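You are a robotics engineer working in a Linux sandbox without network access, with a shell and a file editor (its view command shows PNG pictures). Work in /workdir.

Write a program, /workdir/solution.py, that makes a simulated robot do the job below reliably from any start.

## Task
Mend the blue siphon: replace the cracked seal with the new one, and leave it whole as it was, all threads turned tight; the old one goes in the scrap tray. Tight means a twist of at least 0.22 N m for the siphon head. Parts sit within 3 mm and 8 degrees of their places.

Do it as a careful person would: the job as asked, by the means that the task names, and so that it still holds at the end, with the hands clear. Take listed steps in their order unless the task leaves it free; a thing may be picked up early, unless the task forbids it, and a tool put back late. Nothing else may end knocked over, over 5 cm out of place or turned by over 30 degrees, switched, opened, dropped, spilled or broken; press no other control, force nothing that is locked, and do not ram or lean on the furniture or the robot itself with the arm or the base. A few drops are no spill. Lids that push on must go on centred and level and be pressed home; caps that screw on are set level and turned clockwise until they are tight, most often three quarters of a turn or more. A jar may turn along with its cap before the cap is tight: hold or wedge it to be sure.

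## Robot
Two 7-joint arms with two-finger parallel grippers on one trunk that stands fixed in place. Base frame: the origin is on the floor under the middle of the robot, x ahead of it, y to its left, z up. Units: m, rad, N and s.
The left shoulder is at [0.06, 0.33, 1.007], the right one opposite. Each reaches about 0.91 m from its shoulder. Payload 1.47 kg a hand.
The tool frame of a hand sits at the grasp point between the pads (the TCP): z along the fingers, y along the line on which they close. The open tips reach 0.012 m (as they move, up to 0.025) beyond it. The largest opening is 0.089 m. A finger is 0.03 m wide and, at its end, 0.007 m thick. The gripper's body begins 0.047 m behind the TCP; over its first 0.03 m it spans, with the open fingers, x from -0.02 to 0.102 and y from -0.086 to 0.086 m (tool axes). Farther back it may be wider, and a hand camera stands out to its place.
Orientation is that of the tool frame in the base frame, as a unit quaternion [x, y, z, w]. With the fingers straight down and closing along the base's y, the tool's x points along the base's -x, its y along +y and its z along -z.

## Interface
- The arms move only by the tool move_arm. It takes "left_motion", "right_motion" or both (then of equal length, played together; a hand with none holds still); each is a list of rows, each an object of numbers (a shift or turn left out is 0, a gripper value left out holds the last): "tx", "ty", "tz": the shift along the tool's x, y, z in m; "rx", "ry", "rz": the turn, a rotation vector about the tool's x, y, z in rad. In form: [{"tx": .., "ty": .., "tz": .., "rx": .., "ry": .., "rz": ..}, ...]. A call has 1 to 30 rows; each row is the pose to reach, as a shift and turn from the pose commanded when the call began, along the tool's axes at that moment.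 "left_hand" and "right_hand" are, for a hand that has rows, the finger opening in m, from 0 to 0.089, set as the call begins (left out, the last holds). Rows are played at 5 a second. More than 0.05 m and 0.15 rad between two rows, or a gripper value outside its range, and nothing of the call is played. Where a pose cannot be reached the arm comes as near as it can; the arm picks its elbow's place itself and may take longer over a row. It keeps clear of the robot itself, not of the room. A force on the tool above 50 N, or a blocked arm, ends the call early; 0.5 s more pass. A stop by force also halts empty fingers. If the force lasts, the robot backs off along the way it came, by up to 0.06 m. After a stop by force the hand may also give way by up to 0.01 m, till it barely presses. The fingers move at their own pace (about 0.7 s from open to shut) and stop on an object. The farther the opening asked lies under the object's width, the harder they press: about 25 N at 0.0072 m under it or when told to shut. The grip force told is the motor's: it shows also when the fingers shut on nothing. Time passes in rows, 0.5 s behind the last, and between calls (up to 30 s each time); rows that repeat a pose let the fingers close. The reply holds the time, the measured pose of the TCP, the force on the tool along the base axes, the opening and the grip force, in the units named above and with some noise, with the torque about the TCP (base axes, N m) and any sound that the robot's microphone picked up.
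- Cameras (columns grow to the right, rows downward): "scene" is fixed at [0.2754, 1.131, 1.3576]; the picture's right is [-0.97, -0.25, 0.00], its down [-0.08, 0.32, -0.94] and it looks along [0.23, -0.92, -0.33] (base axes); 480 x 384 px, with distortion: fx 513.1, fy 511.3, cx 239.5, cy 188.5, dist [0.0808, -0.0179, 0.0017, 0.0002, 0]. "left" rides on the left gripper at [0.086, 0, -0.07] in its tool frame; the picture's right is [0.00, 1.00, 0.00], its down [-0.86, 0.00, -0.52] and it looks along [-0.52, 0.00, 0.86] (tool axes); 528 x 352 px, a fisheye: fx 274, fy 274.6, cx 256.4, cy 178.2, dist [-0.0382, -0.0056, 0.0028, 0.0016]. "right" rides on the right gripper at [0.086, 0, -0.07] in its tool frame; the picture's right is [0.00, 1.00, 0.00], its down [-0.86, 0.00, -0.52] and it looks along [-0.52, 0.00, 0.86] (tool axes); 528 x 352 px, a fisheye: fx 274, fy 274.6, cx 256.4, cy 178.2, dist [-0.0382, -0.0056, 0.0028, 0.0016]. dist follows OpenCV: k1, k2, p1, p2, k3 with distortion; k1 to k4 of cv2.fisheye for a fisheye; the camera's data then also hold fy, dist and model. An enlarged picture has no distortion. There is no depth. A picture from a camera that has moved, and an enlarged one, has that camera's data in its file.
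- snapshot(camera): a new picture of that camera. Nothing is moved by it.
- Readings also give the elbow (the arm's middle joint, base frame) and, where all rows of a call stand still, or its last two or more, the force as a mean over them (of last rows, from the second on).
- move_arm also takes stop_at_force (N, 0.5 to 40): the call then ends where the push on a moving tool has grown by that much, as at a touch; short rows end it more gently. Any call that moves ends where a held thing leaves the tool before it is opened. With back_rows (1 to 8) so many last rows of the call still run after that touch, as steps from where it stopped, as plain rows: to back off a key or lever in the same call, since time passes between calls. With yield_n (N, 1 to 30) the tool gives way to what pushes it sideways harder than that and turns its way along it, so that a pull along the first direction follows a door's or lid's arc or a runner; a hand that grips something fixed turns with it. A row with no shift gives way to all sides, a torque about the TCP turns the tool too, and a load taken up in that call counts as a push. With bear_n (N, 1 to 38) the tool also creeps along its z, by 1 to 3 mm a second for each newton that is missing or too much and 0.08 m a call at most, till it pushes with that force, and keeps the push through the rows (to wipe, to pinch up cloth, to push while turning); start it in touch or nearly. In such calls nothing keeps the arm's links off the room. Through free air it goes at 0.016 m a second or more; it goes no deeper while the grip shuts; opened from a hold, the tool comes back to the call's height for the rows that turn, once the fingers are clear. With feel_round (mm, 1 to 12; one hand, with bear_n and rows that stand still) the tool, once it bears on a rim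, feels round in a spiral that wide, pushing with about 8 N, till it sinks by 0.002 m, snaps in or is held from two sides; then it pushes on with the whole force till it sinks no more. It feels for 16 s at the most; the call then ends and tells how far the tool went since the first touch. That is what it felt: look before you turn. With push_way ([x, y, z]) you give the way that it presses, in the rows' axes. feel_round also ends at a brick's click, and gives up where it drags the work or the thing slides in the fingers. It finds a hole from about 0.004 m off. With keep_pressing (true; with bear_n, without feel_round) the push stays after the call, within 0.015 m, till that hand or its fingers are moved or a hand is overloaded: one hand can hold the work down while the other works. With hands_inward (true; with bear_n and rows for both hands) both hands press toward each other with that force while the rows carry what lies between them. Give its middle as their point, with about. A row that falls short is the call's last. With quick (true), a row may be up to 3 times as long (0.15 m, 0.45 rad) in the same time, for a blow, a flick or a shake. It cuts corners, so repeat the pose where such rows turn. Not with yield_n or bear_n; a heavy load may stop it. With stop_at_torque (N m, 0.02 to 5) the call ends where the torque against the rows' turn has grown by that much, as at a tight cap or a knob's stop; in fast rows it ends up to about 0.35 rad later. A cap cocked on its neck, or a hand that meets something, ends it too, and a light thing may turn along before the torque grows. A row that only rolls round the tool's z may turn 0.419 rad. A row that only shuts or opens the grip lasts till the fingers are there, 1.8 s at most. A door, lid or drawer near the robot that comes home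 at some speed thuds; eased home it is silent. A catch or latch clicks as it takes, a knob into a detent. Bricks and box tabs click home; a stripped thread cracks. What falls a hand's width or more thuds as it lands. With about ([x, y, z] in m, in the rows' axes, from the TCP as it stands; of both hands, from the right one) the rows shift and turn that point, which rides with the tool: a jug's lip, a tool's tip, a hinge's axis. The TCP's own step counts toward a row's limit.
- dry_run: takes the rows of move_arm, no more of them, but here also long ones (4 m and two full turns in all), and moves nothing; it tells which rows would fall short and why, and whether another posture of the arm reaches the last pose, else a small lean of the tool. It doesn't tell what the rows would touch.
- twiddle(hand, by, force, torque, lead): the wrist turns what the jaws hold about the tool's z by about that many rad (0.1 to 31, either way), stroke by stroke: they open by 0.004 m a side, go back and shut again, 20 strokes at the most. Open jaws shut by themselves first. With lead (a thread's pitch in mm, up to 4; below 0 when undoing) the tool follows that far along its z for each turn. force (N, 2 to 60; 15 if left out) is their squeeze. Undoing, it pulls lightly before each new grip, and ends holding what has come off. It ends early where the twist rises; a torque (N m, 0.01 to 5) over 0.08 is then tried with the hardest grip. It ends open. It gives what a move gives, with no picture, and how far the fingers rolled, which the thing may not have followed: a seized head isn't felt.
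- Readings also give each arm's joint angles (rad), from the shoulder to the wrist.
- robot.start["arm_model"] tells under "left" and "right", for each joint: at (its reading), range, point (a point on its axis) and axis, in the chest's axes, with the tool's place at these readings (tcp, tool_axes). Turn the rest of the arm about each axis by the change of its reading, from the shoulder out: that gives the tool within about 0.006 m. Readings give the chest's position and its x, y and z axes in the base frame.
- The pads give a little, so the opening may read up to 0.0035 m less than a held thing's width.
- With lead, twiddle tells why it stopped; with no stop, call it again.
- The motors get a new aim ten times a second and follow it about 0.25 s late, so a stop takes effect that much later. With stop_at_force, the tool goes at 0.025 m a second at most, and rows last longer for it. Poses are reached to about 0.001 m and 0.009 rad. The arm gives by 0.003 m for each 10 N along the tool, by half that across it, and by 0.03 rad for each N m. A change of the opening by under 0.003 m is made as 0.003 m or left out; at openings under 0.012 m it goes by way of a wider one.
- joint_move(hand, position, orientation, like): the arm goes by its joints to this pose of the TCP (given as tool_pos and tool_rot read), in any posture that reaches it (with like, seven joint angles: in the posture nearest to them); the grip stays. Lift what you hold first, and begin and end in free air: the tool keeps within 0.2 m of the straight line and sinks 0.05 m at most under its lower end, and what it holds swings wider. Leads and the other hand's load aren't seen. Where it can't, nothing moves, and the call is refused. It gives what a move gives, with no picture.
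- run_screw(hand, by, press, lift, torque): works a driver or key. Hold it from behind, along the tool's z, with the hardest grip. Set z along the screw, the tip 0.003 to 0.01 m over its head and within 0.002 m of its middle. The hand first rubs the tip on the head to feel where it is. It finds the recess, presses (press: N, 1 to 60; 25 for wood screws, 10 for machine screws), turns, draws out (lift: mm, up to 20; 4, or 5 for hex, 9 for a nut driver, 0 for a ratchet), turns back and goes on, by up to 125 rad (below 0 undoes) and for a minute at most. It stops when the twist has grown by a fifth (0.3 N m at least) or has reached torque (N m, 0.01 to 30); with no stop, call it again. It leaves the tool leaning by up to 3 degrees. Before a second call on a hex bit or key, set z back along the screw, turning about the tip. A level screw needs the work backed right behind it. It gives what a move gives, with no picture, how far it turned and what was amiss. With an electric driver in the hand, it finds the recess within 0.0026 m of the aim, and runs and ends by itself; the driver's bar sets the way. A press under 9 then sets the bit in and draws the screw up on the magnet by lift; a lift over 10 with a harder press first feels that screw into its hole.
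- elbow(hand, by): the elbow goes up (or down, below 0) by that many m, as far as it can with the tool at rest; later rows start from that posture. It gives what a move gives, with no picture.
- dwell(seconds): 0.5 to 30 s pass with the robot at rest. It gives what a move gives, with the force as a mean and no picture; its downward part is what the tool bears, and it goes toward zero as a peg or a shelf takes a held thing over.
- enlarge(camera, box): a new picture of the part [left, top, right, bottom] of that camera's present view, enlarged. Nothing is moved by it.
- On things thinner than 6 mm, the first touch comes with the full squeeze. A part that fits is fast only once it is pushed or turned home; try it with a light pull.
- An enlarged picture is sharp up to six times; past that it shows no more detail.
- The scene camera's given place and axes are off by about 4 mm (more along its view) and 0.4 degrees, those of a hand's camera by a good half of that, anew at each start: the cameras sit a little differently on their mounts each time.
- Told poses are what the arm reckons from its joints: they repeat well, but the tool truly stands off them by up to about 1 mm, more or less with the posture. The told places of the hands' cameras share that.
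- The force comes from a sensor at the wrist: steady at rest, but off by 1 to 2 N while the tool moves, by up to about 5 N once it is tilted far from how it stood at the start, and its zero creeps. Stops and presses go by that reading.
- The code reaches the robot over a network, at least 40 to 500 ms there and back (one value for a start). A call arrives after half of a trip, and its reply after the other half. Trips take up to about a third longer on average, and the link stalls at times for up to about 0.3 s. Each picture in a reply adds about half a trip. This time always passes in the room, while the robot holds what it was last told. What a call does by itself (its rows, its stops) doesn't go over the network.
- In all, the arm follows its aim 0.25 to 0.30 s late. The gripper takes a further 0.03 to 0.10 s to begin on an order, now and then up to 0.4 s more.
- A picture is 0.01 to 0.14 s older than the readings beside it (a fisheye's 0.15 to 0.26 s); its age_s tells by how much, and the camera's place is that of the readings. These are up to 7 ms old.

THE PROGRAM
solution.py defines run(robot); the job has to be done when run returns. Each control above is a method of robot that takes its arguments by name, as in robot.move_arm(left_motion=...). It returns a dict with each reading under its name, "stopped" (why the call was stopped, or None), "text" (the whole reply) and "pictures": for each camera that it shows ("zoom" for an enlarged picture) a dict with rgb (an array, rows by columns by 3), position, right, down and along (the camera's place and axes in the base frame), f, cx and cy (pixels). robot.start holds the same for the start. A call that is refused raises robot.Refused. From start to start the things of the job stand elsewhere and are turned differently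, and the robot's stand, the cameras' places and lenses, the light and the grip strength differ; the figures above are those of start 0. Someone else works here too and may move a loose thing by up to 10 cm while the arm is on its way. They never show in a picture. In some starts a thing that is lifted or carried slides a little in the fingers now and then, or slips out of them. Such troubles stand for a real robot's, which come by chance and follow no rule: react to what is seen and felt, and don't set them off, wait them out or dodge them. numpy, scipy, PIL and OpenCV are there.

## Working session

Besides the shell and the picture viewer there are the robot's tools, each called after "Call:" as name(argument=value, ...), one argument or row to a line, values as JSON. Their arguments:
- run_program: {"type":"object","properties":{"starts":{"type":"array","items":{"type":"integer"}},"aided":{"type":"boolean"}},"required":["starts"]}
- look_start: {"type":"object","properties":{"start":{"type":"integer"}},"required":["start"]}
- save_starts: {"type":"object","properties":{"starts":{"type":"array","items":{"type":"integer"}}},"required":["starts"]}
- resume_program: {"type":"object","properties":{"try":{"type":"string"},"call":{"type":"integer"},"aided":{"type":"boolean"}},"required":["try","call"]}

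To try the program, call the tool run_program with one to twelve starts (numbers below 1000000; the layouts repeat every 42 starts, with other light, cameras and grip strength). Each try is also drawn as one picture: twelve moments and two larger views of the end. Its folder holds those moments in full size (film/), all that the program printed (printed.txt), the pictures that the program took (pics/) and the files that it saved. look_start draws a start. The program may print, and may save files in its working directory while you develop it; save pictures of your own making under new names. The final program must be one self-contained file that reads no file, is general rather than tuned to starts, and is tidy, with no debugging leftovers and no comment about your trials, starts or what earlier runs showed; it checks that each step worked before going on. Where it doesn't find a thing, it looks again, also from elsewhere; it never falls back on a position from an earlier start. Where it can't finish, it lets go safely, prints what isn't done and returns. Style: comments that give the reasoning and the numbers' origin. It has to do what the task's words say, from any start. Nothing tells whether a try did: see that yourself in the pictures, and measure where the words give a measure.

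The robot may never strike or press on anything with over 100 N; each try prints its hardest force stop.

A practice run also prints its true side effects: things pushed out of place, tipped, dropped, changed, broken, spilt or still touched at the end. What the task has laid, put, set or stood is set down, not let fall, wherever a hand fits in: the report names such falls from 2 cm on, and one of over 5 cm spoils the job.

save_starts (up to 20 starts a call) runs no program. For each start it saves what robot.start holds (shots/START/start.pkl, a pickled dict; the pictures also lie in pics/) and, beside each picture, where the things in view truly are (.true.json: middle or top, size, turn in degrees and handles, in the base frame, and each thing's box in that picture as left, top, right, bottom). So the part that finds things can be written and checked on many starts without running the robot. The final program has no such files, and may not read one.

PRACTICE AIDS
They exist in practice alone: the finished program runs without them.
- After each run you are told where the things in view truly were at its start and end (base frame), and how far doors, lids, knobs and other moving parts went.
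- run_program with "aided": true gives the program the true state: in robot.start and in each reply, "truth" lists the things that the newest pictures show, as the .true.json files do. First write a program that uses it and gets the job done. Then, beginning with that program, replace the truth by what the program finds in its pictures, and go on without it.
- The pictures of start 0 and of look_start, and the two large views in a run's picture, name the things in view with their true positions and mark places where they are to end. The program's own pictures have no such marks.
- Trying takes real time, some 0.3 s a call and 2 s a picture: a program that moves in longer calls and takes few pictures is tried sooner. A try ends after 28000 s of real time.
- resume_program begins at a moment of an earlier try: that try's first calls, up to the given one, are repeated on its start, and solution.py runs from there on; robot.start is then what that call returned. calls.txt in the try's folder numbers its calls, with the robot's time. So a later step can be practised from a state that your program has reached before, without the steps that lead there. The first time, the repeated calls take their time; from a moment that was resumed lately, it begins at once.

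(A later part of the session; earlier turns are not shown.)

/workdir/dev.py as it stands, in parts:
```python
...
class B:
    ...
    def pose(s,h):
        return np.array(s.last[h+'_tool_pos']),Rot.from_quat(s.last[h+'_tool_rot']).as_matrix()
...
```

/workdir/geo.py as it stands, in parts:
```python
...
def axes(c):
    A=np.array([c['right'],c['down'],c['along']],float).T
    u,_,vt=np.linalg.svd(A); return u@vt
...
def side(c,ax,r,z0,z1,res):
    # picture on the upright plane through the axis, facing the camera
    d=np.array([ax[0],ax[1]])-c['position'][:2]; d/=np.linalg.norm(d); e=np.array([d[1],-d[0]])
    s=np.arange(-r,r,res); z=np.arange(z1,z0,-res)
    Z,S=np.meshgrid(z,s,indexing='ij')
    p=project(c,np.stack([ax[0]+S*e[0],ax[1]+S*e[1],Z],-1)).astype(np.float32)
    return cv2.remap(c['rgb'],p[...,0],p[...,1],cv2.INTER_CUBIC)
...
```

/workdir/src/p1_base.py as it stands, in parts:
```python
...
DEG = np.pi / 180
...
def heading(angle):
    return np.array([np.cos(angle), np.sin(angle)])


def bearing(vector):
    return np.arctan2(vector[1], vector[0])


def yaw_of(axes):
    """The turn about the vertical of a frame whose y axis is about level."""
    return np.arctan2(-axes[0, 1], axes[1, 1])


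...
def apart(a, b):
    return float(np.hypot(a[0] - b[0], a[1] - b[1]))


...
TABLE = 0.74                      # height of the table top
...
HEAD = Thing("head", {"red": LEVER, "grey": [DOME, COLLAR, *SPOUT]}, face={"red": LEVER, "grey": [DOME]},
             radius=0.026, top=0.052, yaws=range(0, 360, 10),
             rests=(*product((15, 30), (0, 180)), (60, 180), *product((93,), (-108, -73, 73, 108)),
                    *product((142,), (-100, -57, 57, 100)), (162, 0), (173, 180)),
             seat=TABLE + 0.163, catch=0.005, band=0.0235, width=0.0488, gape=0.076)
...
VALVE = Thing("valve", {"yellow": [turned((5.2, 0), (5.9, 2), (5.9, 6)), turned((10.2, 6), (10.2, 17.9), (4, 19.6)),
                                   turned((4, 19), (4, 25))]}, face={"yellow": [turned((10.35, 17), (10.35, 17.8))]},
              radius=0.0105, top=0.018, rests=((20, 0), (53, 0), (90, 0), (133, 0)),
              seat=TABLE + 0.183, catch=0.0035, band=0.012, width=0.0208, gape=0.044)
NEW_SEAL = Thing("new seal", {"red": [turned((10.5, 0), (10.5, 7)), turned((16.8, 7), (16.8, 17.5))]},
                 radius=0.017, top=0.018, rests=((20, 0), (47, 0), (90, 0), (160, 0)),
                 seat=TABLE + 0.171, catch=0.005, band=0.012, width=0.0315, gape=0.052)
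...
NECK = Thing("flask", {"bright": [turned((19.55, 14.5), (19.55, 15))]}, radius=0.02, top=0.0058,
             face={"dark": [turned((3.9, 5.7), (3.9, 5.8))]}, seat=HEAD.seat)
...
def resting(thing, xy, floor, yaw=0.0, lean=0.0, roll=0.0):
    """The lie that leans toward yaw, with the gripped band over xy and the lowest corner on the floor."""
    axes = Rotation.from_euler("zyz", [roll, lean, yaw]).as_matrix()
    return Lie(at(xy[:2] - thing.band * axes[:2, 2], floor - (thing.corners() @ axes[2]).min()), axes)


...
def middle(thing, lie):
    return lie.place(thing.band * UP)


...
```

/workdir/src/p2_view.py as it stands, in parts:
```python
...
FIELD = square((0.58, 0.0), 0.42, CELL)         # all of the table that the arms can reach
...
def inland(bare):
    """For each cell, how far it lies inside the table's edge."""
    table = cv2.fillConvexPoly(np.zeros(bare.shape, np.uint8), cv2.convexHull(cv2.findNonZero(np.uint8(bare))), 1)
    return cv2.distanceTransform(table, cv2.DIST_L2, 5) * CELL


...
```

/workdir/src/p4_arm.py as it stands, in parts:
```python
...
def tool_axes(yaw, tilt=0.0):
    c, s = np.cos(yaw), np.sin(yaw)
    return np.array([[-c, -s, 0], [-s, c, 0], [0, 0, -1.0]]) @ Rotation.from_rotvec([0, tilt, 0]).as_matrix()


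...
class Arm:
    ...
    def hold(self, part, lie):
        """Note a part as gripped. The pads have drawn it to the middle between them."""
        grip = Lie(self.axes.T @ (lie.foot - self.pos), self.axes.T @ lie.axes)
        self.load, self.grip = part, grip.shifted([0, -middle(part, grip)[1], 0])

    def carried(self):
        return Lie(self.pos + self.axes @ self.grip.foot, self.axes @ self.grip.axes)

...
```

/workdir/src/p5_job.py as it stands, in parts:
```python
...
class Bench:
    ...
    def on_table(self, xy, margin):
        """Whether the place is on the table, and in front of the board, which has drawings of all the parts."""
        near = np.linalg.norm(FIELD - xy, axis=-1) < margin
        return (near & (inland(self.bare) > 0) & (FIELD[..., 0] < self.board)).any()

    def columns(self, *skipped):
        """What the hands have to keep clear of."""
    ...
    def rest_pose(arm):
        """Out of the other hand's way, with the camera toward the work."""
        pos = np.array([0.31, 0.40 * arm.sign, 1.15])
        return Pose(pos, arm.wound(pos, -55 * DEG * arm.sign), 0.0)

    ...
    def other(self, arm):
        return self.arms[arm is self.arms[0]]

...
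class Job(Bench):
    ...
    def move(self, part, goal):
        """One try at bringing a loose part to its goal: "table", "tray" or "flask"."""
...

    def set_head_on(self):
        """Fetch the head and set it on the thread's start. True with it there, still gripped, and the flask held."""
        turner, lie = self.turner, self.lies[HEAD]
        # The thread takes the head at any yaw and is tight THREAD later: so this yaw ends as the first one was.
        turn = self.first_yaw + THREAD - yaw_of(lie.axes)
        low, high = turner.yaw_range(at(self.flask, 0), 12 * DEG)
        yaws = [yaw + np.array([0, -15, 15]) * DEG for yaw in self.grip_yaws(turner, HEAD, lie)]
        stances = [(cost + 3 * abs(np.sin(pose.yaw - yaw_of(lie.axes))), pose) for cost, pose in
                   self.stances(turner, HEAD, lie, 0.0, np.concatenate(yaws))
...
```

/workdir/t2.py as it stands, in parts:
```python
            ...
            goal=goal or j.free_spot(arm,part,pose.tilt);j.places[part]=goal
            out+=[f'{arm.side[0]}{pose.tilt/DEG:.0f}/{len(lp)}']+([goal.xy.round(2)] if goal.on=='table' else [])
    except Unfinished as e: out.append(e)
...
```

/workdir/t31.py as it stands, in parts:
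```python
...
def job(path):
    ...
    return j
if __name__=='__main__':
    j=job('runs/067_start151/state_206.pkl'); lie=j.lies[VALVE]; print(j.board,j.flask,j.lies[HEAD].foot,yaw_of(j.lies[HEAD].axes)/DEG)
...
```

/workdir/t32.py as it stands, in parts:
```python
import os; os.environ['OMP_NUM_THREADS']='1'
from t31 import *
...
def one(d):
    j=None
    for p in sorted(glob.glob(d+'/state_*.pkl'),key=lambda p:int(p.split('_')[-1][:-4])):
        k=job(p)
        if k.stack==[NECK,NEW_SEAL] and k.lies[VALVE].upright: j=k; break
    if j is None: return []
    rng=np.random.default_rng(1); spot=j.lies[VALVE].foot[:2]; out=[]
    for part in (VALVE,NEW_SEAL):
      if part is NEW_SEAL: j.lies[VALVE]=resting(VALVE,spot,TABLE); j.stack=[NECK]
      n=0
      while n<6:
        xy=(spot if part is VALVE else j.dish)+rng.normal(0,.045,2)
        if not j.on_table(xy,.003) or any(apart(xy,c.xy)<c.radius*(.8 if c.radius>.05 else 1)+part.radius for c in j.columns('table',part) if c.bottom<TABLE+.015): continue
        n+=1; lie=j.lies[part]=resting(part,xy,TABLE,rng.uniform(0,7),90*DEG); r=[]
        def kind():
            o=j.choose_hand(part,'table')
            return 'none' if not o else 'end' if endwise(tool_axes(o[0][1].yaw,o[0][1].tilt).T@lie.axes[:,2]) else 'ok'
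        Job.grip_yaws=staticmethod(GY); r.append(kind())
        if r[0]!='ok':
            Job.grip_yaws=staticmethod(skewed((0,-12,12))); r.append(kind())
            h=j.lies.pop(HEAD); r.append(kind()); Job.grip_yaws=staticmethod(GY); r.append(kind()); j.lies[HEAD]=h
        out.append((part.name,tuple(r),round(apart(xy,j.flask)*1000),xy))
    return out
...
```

```bash
cd /workdir && cat > t34.py <<'E'
# kinematic mock: does a fallen or moved part get back to where it can be used?
import os; os.environ['OMP_NUM_THREADS']='1'
from t31 import *
import sys,collections,time
from multiprocessing import Pool
rng=None
class Done(Exception): pass
def put(arm,pose): arm.pose=pose; arm.pos=pose.pos; arm.axes=tool_axes(pose.yaw,pose.tilt)
def take(self,arm,part,pose):
    if sys._getframe(1).f_code.co_name=='set_head_on': raise Done
    o=self.other(arm); put(o,self.rest_pose(o))
    put(arm,pose); arm.hold(part,self.lies.pop(part)); self.trace.append(f'{arm.side[0]}{pose.tilt/DEG:.0f}'); return True
def lower(self,arm,pose): put(arm,pose); return 0.
def let_go(self,arm,floor):
    part,lie=arm.load,arm.carried(); arm.load=None; ax=lie.axes[:,2]; lean=np.arccos(min(ax[2],1))/DEG; xy=middle(part,lie)[:2]
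    if lean<(30 if part is HEAD else 21): self.lies[part]=resting(part,xy+rng.normal(0,.003,2)*(lean>5),TABLE,yaw_of(lie.axes))
    else:
        rests=[r for r in part.rests if r[0]>40 and (part,r[0])!=(VALVE,53) and r[0]!=60]
        r=min(rests,key=lambda r:abs(r[0]-lean)+rng.random())
        self.lies[part]=resting(part,xy+rng.normal(0,.006,2),TABLE,bearing(ax)+rng.normal(0,6*DEG),r[0]*DEG,r[1]*DEG)
    self.trace.append(f'>{lean:.0f}')
def put_in_flask(self,arm): raise Done
Job.take=take; Job.lower=lower; Job.let_go=let_go; Job.check=lambda *a:False; Job.put_in_flask=put_in_flask
def one(d):
    global rng
    path=None
    for p in sorted(glob.glob(d+'/state_*.pkl'),key=lambda p:int(p.split('_')[-1][:-4])):
        k=job(p)
        if k.stack==[NECK,NEW_SEAL] and k.lies[VALVE].upright and k.lies[HEAD].upright: path=p; break
    if path is None: return []
    out=[]; r0=np.random.default_rng(int(d.split('start')[1]))
    for name,part in (('valve',VALVE),('valve',VALVE),('seal',NEW_SEAL),('head',HEAD),('moved',HEAD),('moved',HEAD),('moved',HEAD)):
        j=job(path); j.trace=[]; j.failed_grips=[]
        spot=j.dish if part is NEW_SEAL else j.lies[part].foot[:2]
        if part is NEW_SEAL: j.stack=[NECK]
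        if part is HEAD: j.stack=[NECK,NEW_SEAL,VALVE]; j.lies[VALVE]=resting(VALVE,j.flask,VALVE.seat)
        for _ in range(500):
            xy=spot+(r0.uniform(.07,.1)*heading(r0.uniform(0,7)) if name=='moved' else r0.normal(0,.04,2))
            rad=.045 if part is HEAD else part.radius
            if j.on_table(xy,.003) and inland(j.bare)[np.linalg.norm(FIELD-xy,axis=-1)<.004].min()>rad and xy[0]<j.board-rad and not any(apart(xy,c.xy)<c.radius*(.8 if c.radius>.05 else 1)+rad for c in j.columns('table',part) if c.bottom<TABLE+.015): break
        rests=[(0,0)] if name=='moved' else [r for r in part.rests if r[0]>40 and r[0]!=60]+[(90,0)]*3*(part is VALVE)
        r=rests[r0.integers(len(rests))]; j.lies[part]=resting(part,xy,TABLE,r0.uniform(0,7),r[0]*DEG,r[1]*DEG)
        rng=np.random.default_rng(1); res='loop'; t=time.time()
        try:
            for n in range(7):
                j.set_head_on() if part is HEAD else j.move(part,'flask')
        except Done: res=n
        except Unfinished as e: res=str(e)[:14]
        out.append((name,res,d[5:],r[0],np.round(xy*1000).tolist(),' '.join(j.trace),round(time.time()-t,1)))
    return out
if __name__=='__main__':
    D=sorted(glob.glob(sys.argv[1]))
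    with Pool() as P: R=sum(P.map(one,D),[])
    for name in ('valve','seal','head','moved'):
        print(name,dict(collections.Counter(r[1] for r in R if r[0]==name)),'tmax',max(r[-1] for r in R if r[0]==name))
        for r in [r for r in R if r[0]==name and (isinstance(r[1],str) or r[1]>3)][:10]: print('   ',*r[1:])
E
sed -i 's/^    r.say=lambda.*/    r.say=lambda *a:None; r.n=0/' t31.py; time timeout 575 python3 t34.py 'runs/06[3-8]_start1??'
```

```text
valve {6: 3, 1: 55, 'loop': 27, 2: 14, 3: 4, 4: 1, 5: 2, 'neither hand h': 4} tmax 0.5
    6 063_start113 90 [579.0, 165.0] l12 >48 l0 >35 l0 >35 l0 >35 l0 >35 l-25 >16 l0 0.5
    6 063_start114 133 [707.0, -173.0] r0 >78 r-12 >23 r-12 >23 r0 >35 r0 >35 r-25 >10 r0 0.5
    loop 063_start115 53 [486.0, -4.0] l0 >29 l0 >65 l12 >53 l0 >37 l12 >53 l0 >35 l0 >37 0.4
    loop 063_start117 90 [598.0, -91.0] r0 >65 r0 >65 r0 >65 r0 >66 r0 >66 r0 >65 r0 >66 0.4
    loop 063_start121 90 [615.0, -225.0] r25 >41 r12 >53 r-12 >26 r12 >53 r-12 >26 r0 >35 r0 >65 0.4
    loop 063_start122 133 [628.0, -232.0] r-25 >53 r-12 >23 r-12 >23 r0 >35 r0 >35 r-12 >23 r0 >35 0.5
    6 063_start124 90 [491.0, 168.0] l0 >37 l0 >65 l0 >35 l0 >35 l0 >35 l-25 >16 l0 0.5
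    loop 064_start126 90 [487.0, 29.0] l0 >35 l0 >35 l0 >37 l0 >35 l0 >35 l0 >35 l0 >35 0.4
    loop 064_start126 90 [430.0, 48.0] l0 >35 l0 >37 l0 >35 l0 >35 l0 >35 l0 >35 l0 >35 0.4
    loop 064_start127 90 [574.0, -58.0] l12 >48 l12 >48 l0 >37 l0 >35 l0 >37 l-12 >23 l0 >35 0.4
seal {1: 30, 2: 9, 3: 15, 'loop': 1} tmax 0.3
    loop 064_start134 47 [580.0, -34.0] l-12 >34 l0 >22 l0 >22 l0 >22 l0 >22 l0 >22 l12 >4 0.3
head {2: 23, 1: 18, 'loop': 8, 4: 2, 3: 4} tmax 0.4
    loop 063_start118 142 [552.0, 93.0] l-25 >62 l0 >38 l12 >50 l12 >50 l0 >38 l12 >50 l0 >38 0.2
    loop 063_start119 142 [585.0, 58.0] r-20 >67 r0 >38 r12 >50 r12 >50 r12 >50 r12 >50 r12 >50 0.2
    4 064_start125 93 [437.0, 86.0] l0 >38 l0 >38 l0 >38 l-25 >13 0.1
    loop 064_start129 142 [582.0, -155.0] r-25 >62 r0 >38 r0 >38 r0 >38 r12 >50 r0 >38 r12 >50 0.2
    loop 066_start137 142 [494.0, 146.0] r-25 >62 r12 >50 r0 >38 r12 >50 r12 >50 r12 >50 r12 >50 0.2
    loop 066_start143 93 [529.0, 81.0] r12 >50 r-25 >13 r0 >0 r0 >0 r0 >0 r0 >0 r0 >0 0.3
    loop 067_start152 142 [649.0, -250.0] r-25 >62 r12 >50 r12 >50 r12 >50 r12 >50 r12 >50 r12 >50 0.3
    loop 067_start154 93 [643.0, -40.0] r-25 >13 r0 >0 r0 >0 r0 >0 r0 >0 r0 >0 r0 >0 0.4
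    4 068_start151 173 [538.0, 161.0] l-25 >100 l12 >50 l12 >50 l-25 >13 0.1
    loop 068_start161 142 [550.0, -10.0] r-25 >62 r0 >38 r12 >50 r12 >50 r12 >50 r12 >50 r12 >50 0.3
moved {0: 136, 1: 21, 'loop': 6, 'neither hand h': 2} tmax 0.4
    loop 063_start122 0 [630.0, -249.0] r0 >0 r0 >0 r0 >0 r0 >0 r0 >0 r0 >0 r0 >0 0.4
    loop 063_start124 0 [690.0, -71.0] r0 >0 r0 >0 r0 >0 r0 >0 r0 >0 r0 >0 r0 >0 0.4
    loop 063_start124 0 [764.0, -7.0] r16 >0 r0 >0 r0 >0 r0 >0 r0 >0 r0 >0 r0 >0 0.4
    neither hand h 064_start131 0 [452.0, -16.0]  0.0
    loop 067_start154 0 [723.0, -77.0] r0 >0 r0 >0 r0 >0 r0 >0 r0 >0 r0 >0 r0 >0 0.4
    loop 067_start154 0 [717.0, -85.0] r0 >0 r0 >0 r0 >0 r0 >0 r0 >0 r0 >0 r0 >0 0.4
    loop 067_start154 0 [714.0, -100.0] r0 >0 r0 >0 r0 >0 r0 >0 r0 >0 r0 >0 r0 >0 0.4
    neither hand h 068_start155 0 [527.0, 38.0]  0.0
real	0m29.123s
user	0m53.669s
sys	0m2.410s
```

```bash
cd /workdir; ls; wc -l src/*.py; cat src/p5_job.py
```

```text
build.sh
cs.py
data.py
dev.py
e1.py
e10.py
e11.py
e12.py
e13.py
e14.py
e15.py
e16.py
e17.py
e2.py
e3.py
e4.py
e5.py
e6.py
e7.py
e8.py
e9.py
ed.py
geo.py
h1.py
h10.py
h11.py
h12.py
h13.py
h14.py
h15.py
h16.py
h17.py
h18.py
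h19.py
h2.py
h20.py
h3.py
h4.py
h5.py
h6.py
h7.py
h8.py
h9.py
lg.sh
mk.sh
mkresume.py
mont.py
my
old
pics
probe.py
runs
shots
solution.py
src
start0
t1.py
t10.py
t11.py
t12.py
t13.py
t14.py
t15.py
t16.py
t17.py
t18.py
t19.py
t2.py
t20.py
t21.py
t22.py
t23.py
t24.py
t25.py
t26.py
t27.py
t28.py
t29.py
t3.py
t30.py
t31.py
t32.py
t33.py
t34.py
t4.py
t5.py
t6.py
t7.py
t8.py
t9.py
tab.py
toy.py
toy2.py
   121 src/hooks.py
    68 src/hooks_v1.py
   190 src/p1_base.py
   167 src/p2_view.py
   209 src/p3_fine.py
   255 src/p4_arm.py
   880 src/p5_job.py
    16 src/x.py
    65 src/x_b.py
    46 src/x_c.py
    33 src/x_drop.py
    78 src/x_eng.py
    13 src/x_feel.py
    20 src/x_tol.py
    54 src/x_top.py
  2215 total
# ---------------------------------------------------------------------------------------------------------
# The work place: where things are, and how the hands get about among them
# ---------------------------------------------------------------------------------------------------------
# A part is carried with the opening asked this far under its width: 16 N on metal, 6 N on rubber. Fingers
# asked to shut farther would snap after a part that slips, and shoot it away like a cherry stone.
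PINCH = 0.003
CLAMP = 0.01            # the full force, for turning the head and holding the flask against that
HOVER = 0.04            # the hand stops this far above a grip or a set-down
BITE = 0.004            # the finger tips reach this far past a part's band: 0.002 short of what it sits in
# Where a thing lies in the tool frame when it is measured: 13 degrees off straight below the camera, which is
# as near as the picture's edge allows. A wrong height then shifts the result by under a quarter of itself.
SIGHT = np.array([0.055, 0.0, 0.065])


def has_heading(part, lie):
    """Whether the part, as it lies, has to be gripped at certain yaws only."""
    return part is HEAD or abs(lie.axes[2, 2]) < np.cos(8 * DEG)


def grip_heading(part, lie):
    """The hand's yaw, up to half turns, at which the fingers close square to the part's axis.

    They go between lever and spout of a standing head. One that is upside down is gripped across those, so
    that tilting the hand lays it on its side.
    """
    if part is HEAD and not fallen(part, lie):
        return yaw_of(lie.axes)
    if part is HEAD and lie.axes[2, 2] < np.cos(155 * DEG):
        return yaw_of(lie.axes) + np.pi / 2
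    return bearing(lie.axes[:, 2])


def handle(part, lie):
    """The point at which the part is gripped, and its width there: a fallen head's collar, clear of the spout."""
    if fallen(part, lie):
        return lie.place(0.01 * UP), 0.0505
    return middle(part, lie), part.width


def endwise(axis):
    """Whether the fingers close along a part whose axis in the tool frame is this."""
    return abs(axis[1]) > 0.7


def grip_pose(part, lie, yaw, tilt):
    """The pose that has the part's handle between the finger tips, with their lower corner clear."""
    along, (band, width) = tool_axes(yaw, tilt)[:, 2], handle(part, lie)
    tips = band + BITE * along
    lowest = band[2] - BITE
    if not lie.upright and band[2] < TABLE + 0.1:
        lowest = floor_of(part, lie) + 0.001
    tips[2] = max(tips[2], lowest + 0.015 * abs(np.sin(tilt)))      # a finger is 0.03 wide
    return Pose(tips - tip_length(width) * along, yaw, tilt)


class Bench:
    def __init__(self, robot):
        self.robot = robot
        self.arms = [Arm(robot, "left"), Arm(robot, "right")]
        self.lies = {}              # by thing; a part in a hand has none
        self.stack = [NECK, OLD_SEAL, VALVE, HEAD]      # what is home in the flask, from the bottom up
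        self.dish = None
        self.bare = None            # the cells of FIELD where nothing stands
        self.board = None
        self.failed_grips = []      # place and yaw of each

    @property
    def flask(self):
        return self.lies[NECK].foot[:2]

    def survey(self):
        """Find flask, tray and new seal roughly: in the first pictures, else in more from other places."""
        views = [View(picture) for picture in self.robot.start["pictures"].values()]
        for x, y in ((None, None), (0.42, 0.3), (0.33, 0.36), (0.52, 0.22)):
            if x:
                views = [View(self.robot.snapshot(camera="scene")["pictures"]["scene"])]
                for arm in self.arms:
                    pos = np.array([x, y * arm.sign, 1.22])
                    arm.go(arm.within_reach(Pose(pos, arm.wound(pos, bearing([0.7 - x, -y * arm.sign])), 0.0)))
                    views.append(arm.snapshot())
            flask = spot_flask(views)
            if flask is None:
                continue
            self.bare = bare_table(views, flask)
            tray, self.dish = spot_tray(views, self.bare), spot_new_seal(views, self.bare)
            if tray is not None and self.dish is not None:
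                self.board = spot_board(self.bare)
                self.lies = {thing: resting(thing, flask, thing.seat) for thing in self.stack}
                self.lies[TRAY] = resting(TRAY, tray, TABLE)
                self.lies[NEW_SEAL] = resting(NEW_SEAL, self.dish, LINER, dish_yaw(views, self.dish))
                return
        raise Unfinished("the siphon, the new seal or the scrap tray is nowhere to be seen")

    def support(self, point):
        """What a part at this point is on."""
        if point[2] > TABLE + 0.1:
            return "flask"
        if apart(point, self.lies[TRAY].foot) < 0.05:
            return "tray"
        return "dish" if apart(point, self.dish) < 0.04 else "table"

    def on_table(self, xy, margin):
        """Whether the place is on the table, and in front of the board, which has drawings of all the parts."""
        near = np.linalg.norm(FIELD - xy, axis=-1) < margin
        return (near & (inland(self.bare) > 0) & (FIELD[..., 0] < self.board)).any()

    def columns(self, *skipped):
        """What the hands have to keep clear of."""
        things = [("table", Column(np.zeros(2), 2.0, 0.0, TABLE)),
                  ("tray", Column(self.lies[TRAY].foot[:2], TRAY.radius, TABLE, TABLE + TRAY.top)),
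                  ("dish", Column(self.dish, 0.061, TABLE, TABLE + 0.012))]
        things += [("flask", Column(self.flask, radius, TABLE, TABLE + top))
                   for radius, top in ((0.044, 0.1), (0.033, 0.117), (0.022, 0.178))]
        for part in (HEAD, VALVE, OLD_SEAL, NEW_SEAL):
            if part in self.lies:
                lie = self.lies[part]
                heights = lie.place(part.corners())[:, 2]
                things.append((part, Column(middle(part, lie)[:2], part.radius, heights.min(), heights.max())))
                if part is HEAD:        # the dome, the lever and the spout
                    things += [(part, Column(lie.place([x, 0, 0.05])[:2], 0.012 if x else 0.025,
                                             heights.min() + 0.02 * lie.upright, heights.max()))
                               for x in (0.0, -0.05, -0.033, 0.033, 0.05)]
        return [column for name, column in things if name not in skipped]

    # Getting about ---------------------------------------------------------------------------------------

    def cross(self, arm, goal):
        """Go to a pose: straight if the way is clear, else up, across and down, no higher than needed."""
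        balls, columns, start = arm.balls(), self.columns(), arm.pose
        # A load goes up and down straight, clear of whatever stands round its place.
        for level in (max if arm.load else min)(start.pos[2], goal.pos[2]) + np.arange(0, 0.4, 0.01):
            # Turning a hand that is tilted far would flip its wrist over, so it tilts only at the ends.
            corners = [arm.within_reach(Pose(at(end.pos, max(level, end.pos[2])), end.yaw, min(end.tilt, 20 * DEG)))
                       for end in (start, goal)]
            way = [arm.within_reach(between(*corners, share)) for share in np.linspace(0, 1, 30)]
            if clearance(way, balls, columns, self.board).min() > 0.015:
                break
        detours = [corner for corner, end in zip(corners, (start, goal))
                   if np.linalg.norm(corner.pos - end.pos) > 0.004 or corner.tilt < end.tilt]
        for leg in detours + [goal]:
            stopped = arm.go(leg, step=0.025 if arm.load else 0.04)
            if stopped:
                return stopped
        return None

    def travel(self, arm, goal):
        """Arrive at a pose with room left in the joints."""
        start = arm.pose
        stopped = self.cross(arm, goal)
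        if stopped == FELL_SHORT or arm.twisted:
            for pose in (arm.pose, start, self.rest_pose(arm)):
                # At this height a load that sinks by 0.05 in the swing still passes over the siphon.
                if not self.cross(arm, arm.within_reach(Pose(at(pose.pos, 1.13), pose.yaw, 0.0))):
                    with suppress(self.robot.Refused):
                        arm.untwist()
                        break
            stopped = self.cross(arm, goal)
        if stopped:
            raise Unfinished(f"the {arm.side} arm was stopped on its way: {stopped}")

    @staticmethod
    def rest_pose(arm):
        """Out of the other hand's way, with the camera toward the work."""
        pos = np.array([0.31, 0.40 * arm.sign, 1.15])
        return Pose(pos, arm.wound(pos, -55 * DEG * arm.sign), 0.0)

    def parked(self, arm):
        return apart(arm.pose.pos, self.rest_pose(arm).pos) < 0.01

    def park(self, arm):
        if not self.parked(arm):
            self.travel(arm, self.rest_pose(arm))

    def other(self, arm):
        return self.arms[arm is self.arms[0]]

    def stances(self, arm, part, lie, tilt, yaws=None):
        """Pairs of cost and pose, the best first, with which this arm can hold the part as it lies."""
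        band = middle(part, lie)
        if yaws is None:
            yaws = np.arange(*arm.yaw_range(band), 10 * DEG)
        if not len(yaws):
            return []
        poses = [grip_pose(part, lie, yaw, tilt) for yaw in yaws]
        touched = [part, self.support(band), "table"] + (self.stack if self.support(band) == "flask" else [])
        body = clearance(poses, hand_balls(part.gape, tips=False), self.columns(part), self.board)
        # The tips may come closer than the body: they go down by feel, and the columns round off square things.
        tips = clearance(poses, hand_balls(part.gape), self.columns(*touched), self.board)
        slack = np.array([min(arm.slack(pose), arm.slack(raised(pose, HOVER))) for pose in poses])
        # A centimetre less room or reach than is comfortable weighs as much as a whole turn of the wrist.
        cost = (100 * np.maximum(0.03 - np.minimum(body, tips), 0) + 100 * np.maximum(0.02 - slack, 0)
                + np.abs(np.array(yaws) - arm.pose.yaw) / (2 * np.pi))
        # A grip that has failed here before comes after all others.
        for xy, yaw in self.failed_grips:
            cost += 100 * (apart(xy, band) < 0.01) * (np.abs(np.sin(np.array(yaws) - yaw)) < 0.3)
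        return [(cost[i], poses[i]) for i in np.argsort(cost) if body[i] > 0.003 and slack[i] > 0.006]

    # Measuring -------------------------------------------------------------------------------------------

    def look_poses(self, arm, point, yaw, radius):
        """The poses that have the point on the line of SIGHT, from as near as there is room, yaw's first."""
        balls, columns = arm.balls(), self.columns()
        low, high = arm.yaw_range(point, 15 * DEG)
        yaws = sorted(np.arange(low + (yaw - low) % (10 * DEG), high, 10 * DEG), key=lambda y: abs(y - yaw))
        best = []
        # A tilted hand reaches farther. At SIGHT itself, the picture's edge lies 0.045 from the point.
        for tilt, distance in product((0, 13, 26, 39), (1.0, 1.4, 1.8, 2.2)):
            sight = CAMERA + distance * max(1.0, radius / 0.045) * (SIGHT - CAMERA)
            poses = [Pose(point - tool_axes(y, tilt * DEG) @ sight, y, tilt * DEG) for y in yaws]
            gaps = clearance(poses, balls, columns, self.board)
            poses = [pose for pose, gap in zip(poses, gaps) if gap > 0.012 and arm.slack(pose) > 0.006]
            best = max(best, poses, key=len)
            if len(best) > 4:
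                break
        return best

    def look(self, arm, thing, guess, pose):
        """From this pose: the view, and the thing's lie in it or None."""
        self.travel(arm, pose)
        view = arm.close_up(guess.place(thing.top * UP), 0.075 if thing is HEAD else thing.radius + 0.025)
        return view, recognise(view, thing, guess, 0.035 if thing is HEAD else 0.025)

    def calibrate(self, arm, thing, guess, poses):
        """Find how far the camera is off its told place, from two sides of a thing of known height."""
        pair = max(((a, b) for a in poses for b in poses),
                   key=lambda pair: abs(wrap(pair[0].yaw - pair[1].yaw)) - 0.1 * abs(pair[1].yaw - poses[0].yaw)
                   - 0.05 * abs(pair[0].yaw - arm.pose.yaw))
        axes, feet = [], []
        for pose in pair:
            lie = self.look(arm, thing, guess, pose)[1]
            if lie is None or not lie.upright:
                return
            axes.append(arm.axes)
            feet.append(lie.foot)
        # The error turns with the hand while the thing stays: feet[i] + axes[i] @ error is the same twice.
        error = np.linalg.solve(np.vstack([(axes[0] - axes[1])[:2], axes[0][2] + axes[1][2]]),
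                                np.r_[(feet[1] - feet[0])[:2], 2 * guess.foot[2] - feet[0][2] - feet[1][2]])
        if np.linalg.norm(error) < 0.012:           # any more, and the thing was moved in between
            arm.camera_error = error

    def measure(self, arm, thing, guess, yaw):
        """The thing's lie, if it is near the guess, else None."""
        for _ in range(4):
            poses = self.look_poses(arm, guess.place(thing.top * UP), yaw, thing.radius)
            if not poses:
                return None
            view, lie = self.look(arm, thing, guess, poses[0])
            if guess.upright and not (lie and lie.upright):
                # Glare or a shadow's edge can spoil one view, so a second one from the side decides.
                side = min(poses, key=lambda pose: abs(abs(pose.yaw - poses[0].yaw) - np.pi / 2))
                second = self.look(arm, thing, guess, side)
                view, lie = second if second[1] else (view, lie)
            if lie is None:
                return None
            # A fallen head's size tells its height to 0.004; the grip had better be too deep than too shallow.
            floor = max(floor_of(thing, lie) - 0.004, TABLE) if fallen(thing, lie) else floor_of(thing, guess)
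< truncated lines 368-692 >
...sh.
            first = self.first_yaw + SNAG / 2 - yaw_of(tool_axes(0.0, tilt) @ arm.grip.axes)
            low, high = arm.yaw_range(seat.foot)
            stances = self.stances(arm, arm.load, seat, tilt, np.arange(low + (first - low) % SNAG, high, SNAG))
        stances = stances or self.stances(arm, arm.load, seat, tilt)
        return stances[0][1].yaw if stances else None

    def put_in_flask(self, arm):
        part, tilt = arm.load, righting_tilt(arm.grip.axes[:, 2])
        yaw = self.seating_yaw(arm, tilt)
        if yaw is not None:
            self.find_flask(arm, yaw)
            yaw = self.seating_yaw(arm, tilt)
        if yaw is not None and self.is_next(part) and self.insert(arm, yaw, tilt):
            self.let_go(arm, part.seat)
        else:
            self.set_aside(arm)

    def is_next(self, part):
        """Whether the flask holds just what belongs under this part."""
        return self.stack + [part] == MENDED[:len(self.stack) + 1]

    def rests_on(self, part):
        return self.support(middle(part, self.lies[part]))

    def check(self, arm, part, yaw=None):
        """Look at a loose part. True if it turns out to be home in the flask."""
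        lie = self.find(arm, part, yaw)
        # Upright and within its play of the opening's middle, a seal or valve can only be in that opening.
        if (part is not HEAD and self.is_next(part) and lie.upright and self.rests_on(part) == "flask"
                and apart(lie.foot, self.lies[self.stack[-1]].foot) < 0.003):
            self.stack.append(part)
        return part in self.stack

    def move(self, part, goal):
        """One try at bringing a loose part to its goal: "table", "tray" or "flask"."""
        # Only what stands upright is gripped truly enough to go into the flask.
        if goal == "flask" and not self.lies[part].upright:
            goal = "table"
        options = self.choose_hand(part, goal)
        if not options:         # then it is set aside first, where there is more room
            goal, options = "table", self.choose_hand(part, "table")
        if not options:
            raise Unfinished(f"neither hand has the reach and the room to move the {part.name}")
        arm, pose = options[0]
        if self.take(arm, part, pose):
            {"table": self.set_aside, "tray": self.put_in_tray, "flask": self.put_in_flask}[goal](arm)
            self.check(arm, part)

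    # Holding the flask -----------------------------------------------------------------------------------

    def neck_pose(self, yaw, back=0.0):
        # 0.003 short of the axis, the camera under the hand stays 0.005 off the flask's body.
        return Pose(at(self.flask - (0.003 + back) * heading(yaw), NECK_GRIP), yaw, -90 * DEG)

    def holding_yaw(self):
        """The bearing along which the holder reaches for the neck: from its own side, clear of the rest."""
        holder = self.holder
        straight = bearing(at(self.flask, 0) - holder.shoulder)
        options = []
        for swing in np.arange(30, 91, 5) * DEG:
            yaw = holder.wound(at(self.flask, 0), straight - holder.sign * swing)
            way = [self.neck_pose(yaw, back) for back in np.arange(0, 0.13, 0.02)]
            gap = clearance(way, hand_balls(0.075), self.columns("flask", "table", *self.stack), self.board).min()
            if gap > 0 and holder.slack(way[0]) > 0.01:
                options.append((100 * max(0.015 - gap, 0) + 100 * max(0.05 - holder.slack(way[0]), 0)
                                + abs(swing - 55 * DEG) + 3 * max(abs(wrap(yaw)) - 75 * DEG, 0), yaw))
        if not options:
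            raise Unfinished("there is no way to the flask's neck for the holding hand")
        return min(options)[1]

    def hold_flask(self, look_yaw=None):
        """The holder grips the neck; the turner's camera guides it and then measures the held flask."""
        holder = self.holder
        self.park(holder)
        self.find_flask(self.turner, look_yaw)
        for _ in range(3):
            yaw, before = self.holding_yaw(), self.flask
            self.holding = True
            stopped = (holder.go(raised(self.neck_pose(yaw, 0.2), 0.08), opening=0.075)
                       or holder.go(self.neck_pose(yaw, 0.09)))
            self.find_flask(self.turner, look_yaw)
            if not (stopped or apart(before, self.flask) > 0.02 or holder.go(self.neck_pose(yaw, 0.07))
                    or holder.go(self.neck_pose(yaw), step=0.005, stop_at_force=5)):
                holder.fingers(NECK_WIDTH - CLAMP)
                if abs(holder.width - NECK_WIDTH) < 0.005:
                    self.find_flask(self.turner, look_yaw)
                    return
            self.let_flask_go()
            self.find_flask(self.turner, look_yaw)
        raise Unfinished("the flask's neck could not be gripped")

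    def let_flask_go(self):
        if not self.holding:
            return
        holder, start = self.holder, self.holder.pose
        self.holding = False
        holder.fingers(0.075)
        back = at(-heading(start.yaw), 0.0)
        holder.go(start._replace(pos=start.pos + 0.09 * back), step=0.02)
        holder.go(raised(start._replace(pos=start.pos + 0.2 * back), 0.08))
        holder.go(self.rest_pose(holder))

    # The thread ------------------------------------------------------------------------------------------

    def turn_head(self, turn):
        """Note that the head has turned, anticlockwise above 0, and followed its thread."""
        lie = self.lies[HEAD]
        self.undone += turn
        self.lies[HEAD] = resting(HEAD, lie.foot, HEAD.seat + LOOSE * np.clip(self.undone / THREAD, 0, 1),
                                  yaw_of(lie.axes) + turn)

    def grip_head(self, which):
        """Grip the head on the flask, at the lowest (0) or the highest (-1) yaw that suits."""
        turner = self.turner
        for _ in range(3):
            lie = self.lies[HEAD]
            pose = grip_pose(HEAD, lie, self.grip_yaws(turner, HEAD, lie)[which], 0.0)
            turner.go(raised(pose, 0.06)._replace(yaw=turner.pose.yaw))
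            turner.go(raised(pose, 0.06))
            if self.close_on(turner, HEAD, pose, CLAMP):
                return
            self.find_flask(turner)
        raise Unfinished("the head could not be gripped")

    def stroke(self, turn, **options):
        """Turn the gripped head, following the thread. Returns why the stroke stopped early, or None."""
        turner, start = self.turner, self.turner.pose
        rise = LOOSE * (np.clip((self.undone + turn) / THREAD, 0, 1) - np.clip(self.undone / THREAD, 0, 1))
        stopped = turner.go(Pose(start.pos + rise * UP, start.yaw + turn, 0.0), free=False, **options)
        self.turn_head(turner.pose.yaw - start.yaw)
        return stopped

    def leave_head(self):
        self.turner.fingers(HEAD.gape)
        self.turner.go(raised(self.turner.pose, 0.06), step=0.02)

    def watch_head(self):
        """See by the lever how far the head has really turned: while it is tight, it may slip in the fingers."""
        lie = self.lies[HEAD]
        view = self.turner.close_up(lie.place(HEAD.top * UP), 0.07)
        lies = [resting(HEAD, lie.foot, lie.foot[2], yaw_of(lie.axes) + slip * DEG) for slip in range(-90, 91, 10)]
        share, seen = settle(view, HEAD.face, match(view, HEAD.face, lies, 0.005)[0][1], SLIDE, SPIN)
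        if share > 0.3:
            self.turn_head(wrap(yaw_of(seen.axes) - yaw_of(lie.axes)))

    def take_head_off(self):
        turner = self.turner
        self.park(self.holder)
        turner.fingers(HEAD.gape)
        self.hold_flask()
        if self.first_yaw is None:
            self.first_yaw = yaw_of(self.lies[HEAD].axes)
        high = turner.yaw_range(at(self.flask, 0), 12 * DEG)[1]
        for _ in range(14):         # a stroke is half a turn or more, so this is twice the thread
            self.grip_head(0)
            self.stroke(min(high - turner.pose.yaw, max(THREAD + 45 * DEG - self.undone, 60 * DEG)))
            if self.undone > THREAD + 20 * DEG:
                # A light pull shows whether the thread has let go.
                seated = turner.pose
                if not turner.go(raised(seated, 0.005), step=0.001, free=False, stop_at_force=4):
                    turner.go(seated, step=0.002, free=False, stop_at_force=4)
                    break
                turner.go(seated, free=False)
            self.leave_head()
            self.watch_head()
        else:
            raise Unfinished("the head doesn't come off")
        self.let_flask_go()
        turner.fingers(HEAD.width - PINCH)
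        self.lift(turner, HEAD)
        self.set_aside(turner)
        self.find(turner, HEAD)

    def set_head_on(self):
        """Fetch the head and set it on the thread's start. True with it there, still gripped, and the flask held."""
        turner, lie = self.turner, self.lies[HEAD]
        # The thread takes the head at any yaw and is tight THREAD later: so this yaw ends as the first one was.
        turn = self.first_yaw + THREAD - yaw_of(lie.axes)
        low, high = turner.yaw_range(at(self.flask, 0), 12 * DEG)
        yaws = [yaw + np.array([0, -15, 15]) * DEG for yaw in self.grip_yaws(turner, HEAD, lie)]
        stances = [(cost + 3 * abs(np.sin(pose.yaw - yaw_of(lie.axes))), pose) for cost, pose in
                   self.stances(turner, HEAD, lie, 0.0, np.concatenate(yaws))
                   if low + 15 * DEG < turner.wound(at(self.flask, 0), pose.yaw + turn) < high - 5 * DEG]
        if not (lie.upright and stances):
            self.move(HEAD, "table")
            return False
        if not self.take(turner, HEAD, min(stances, key=lambda stance: stance[0])[1]):
            return False
        yaw = turner.wound(at(self.flask, 0), turner.pose.yaw + self.first_yaw + THREAD - yaw_of(turner.carried().axes))
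        self.hold_flask(yaw)
        if self.is_next(HEAD):
            pose = self.set_pose(turner, self.flask, HEAD.seat + LOOSE, yaw, 0.0)
            short = self.lower(turner, pose)
            # The collar has a third of a millimetre of play. Metal slides on metal, and the flask is held.
            for _ in range(3):
                if not HEAD.is_on_edge(short):
                    break
                turner.press(8, feel_round=4)
                short = turner.pos[2] - pose.pos[2]
            if HEAD.is_home(short):
                lie = turner.carried()
                self.shift_flask(lie.foot[:2] - self.flask)
                self.lies[HEAD] = resting(HEAD, self.flask, HEAD.seat + LOOSE, yaw_of(lie.axes))
                self.stack.append(HEAD)
                self.undone, turner.load = THREAD, None
                turner.fingers(HEAD.width - CLAMP)
                return True
            turner.go(raised(turner.pose, HOVER + 0.02), step=0.005)
        self.let_flask_go()
        self.set_aside(turner)
        self.find(turner, HEAD)
        return False

    def screw_head_down(self):
        """Turn the gripped head until the wrist reads TIGHT. True if that was at the thread's end."""
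        turner, twist = self.turner, 0.0
        low, first = turner.yaw_range(at(self.flask, 0), 12 * DEG)[0], turner.pose.yaw
        # The thread takes only while the head bears on it, and if it takes late, the spout ends turned.
        turner.press(5, -12 * DEG)
        self.turn_head(turner.pose.yaw - first)
        for _ in range(40):
            if turner.pose.yaw < low + 3 * DEG:
                self.leave_head()
                self.grip_head(-1)
            # The thread runs freely up to its last 28 degrees. From there on, no step is longer than would
            # take the twist 0.05 N m past TIGHT, so that neither the head nor the flask slips in the fingers.
            turn = max(self.undone - 35 * DEG, (TIGHT + 0.05 - twist) / STIFFNESS)
            stopped = self.stroke(-min(turn, turner.pose.yaw - low), stop_at_torque=1.5 * TIGHT - turner.twist)
            twist = 1.5 * TIGHT if "torque" in (stopped or "") else max(twist, turner.twist)
            if twist > TIGHT or self.undone < -2 * np.pi:       # a thread that took late ends up to a turn later
                break
        self.leave_head()
        self.let_flask_go()
        return twist > TIGHT and self.undone < 60 * DEG

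    # The whole -------------------------------------------------------------------------------------------

    def step(self):
        """Do what comes next, going by where the parts were last seen. So a step that failed is done again."""
        askew = [part for part in (HEAD, VALVE, NEW_SEAL) if part not in self.stack and self.rests_on(part) == "flask"]
        if HEAD in self.stack:
            self.take_head_off()
        elif askew:
            self.move(askew[0], "table")
        elif OLD_SEAL in self.stack and VALVE in self.stack:
            self.move(VALVE, "table")
        elif self.rests_on(OLD_SEAL) != "tray":
            self.move(OLD_SEAL, "tray")
        elif NEW_SEAL not in self.stack:
            self.move(NEW_SEAL, "flask")
        elif VALVE not in self.stack:
            self.move(VALVE, "flask")
        elif self.set_head_on():
            self.tight = self.screw_head_down()

    def mend(self):
        self.survey()
        self.turner, self.holder = sorted(self.arms, key=lambda arm: apart(arm.shoulder, self.flask))
        for _ in range(24):         # six steps where nothing goes wrong
            try:
                self.step()
            except Dropped:
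                self.recover()
            if self.tight:
                for arm in self.arms:
                    self.park(arm)
                return
        raise Unfinished("the same step keeps failing")

    def give_up(self):
        """Set down what is in the hands, let the flask go and draw back, each as far as that still works."""
        troubles = Unfinished, Dropped, self.robot.Refused
        with suppress(*troubles):
            self.let_flask_go()
        for arm in self.arms:
            with suppress(*troubles):
                if arm.load:
                    self.set_aside(arm)
                arm.fingers(HEAD.gape)
                if self.lies:
                    self.park(arm)

    def undone_steps(self):
        steps = {"the cracked seal into the scrap tray": OLD_SEAL in self.lies and self.rests_on(OLD_SEAL) == "tray",
                 "the new seal into the flask": NEW_SEAL in self.stack,
                 "the valve into the new seal": NEW_SEAL in self.stack and VALVE in self.stack,
                 "the head back on, tight": self.tight}
        return [step for step, done in steps.items() if not done]


def run(robot):
    job = Job(robot)
    try:
        job.mend()
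    except (Unfinished, Dropped, robot.Refused) as trouble:
        print(f"Stopped: {trouble}.")
        job.give_up()
    left = job.undone_steps()
    print("Not done: " + "; ".join(left) + "." if left else "The siphon is mended.")
```

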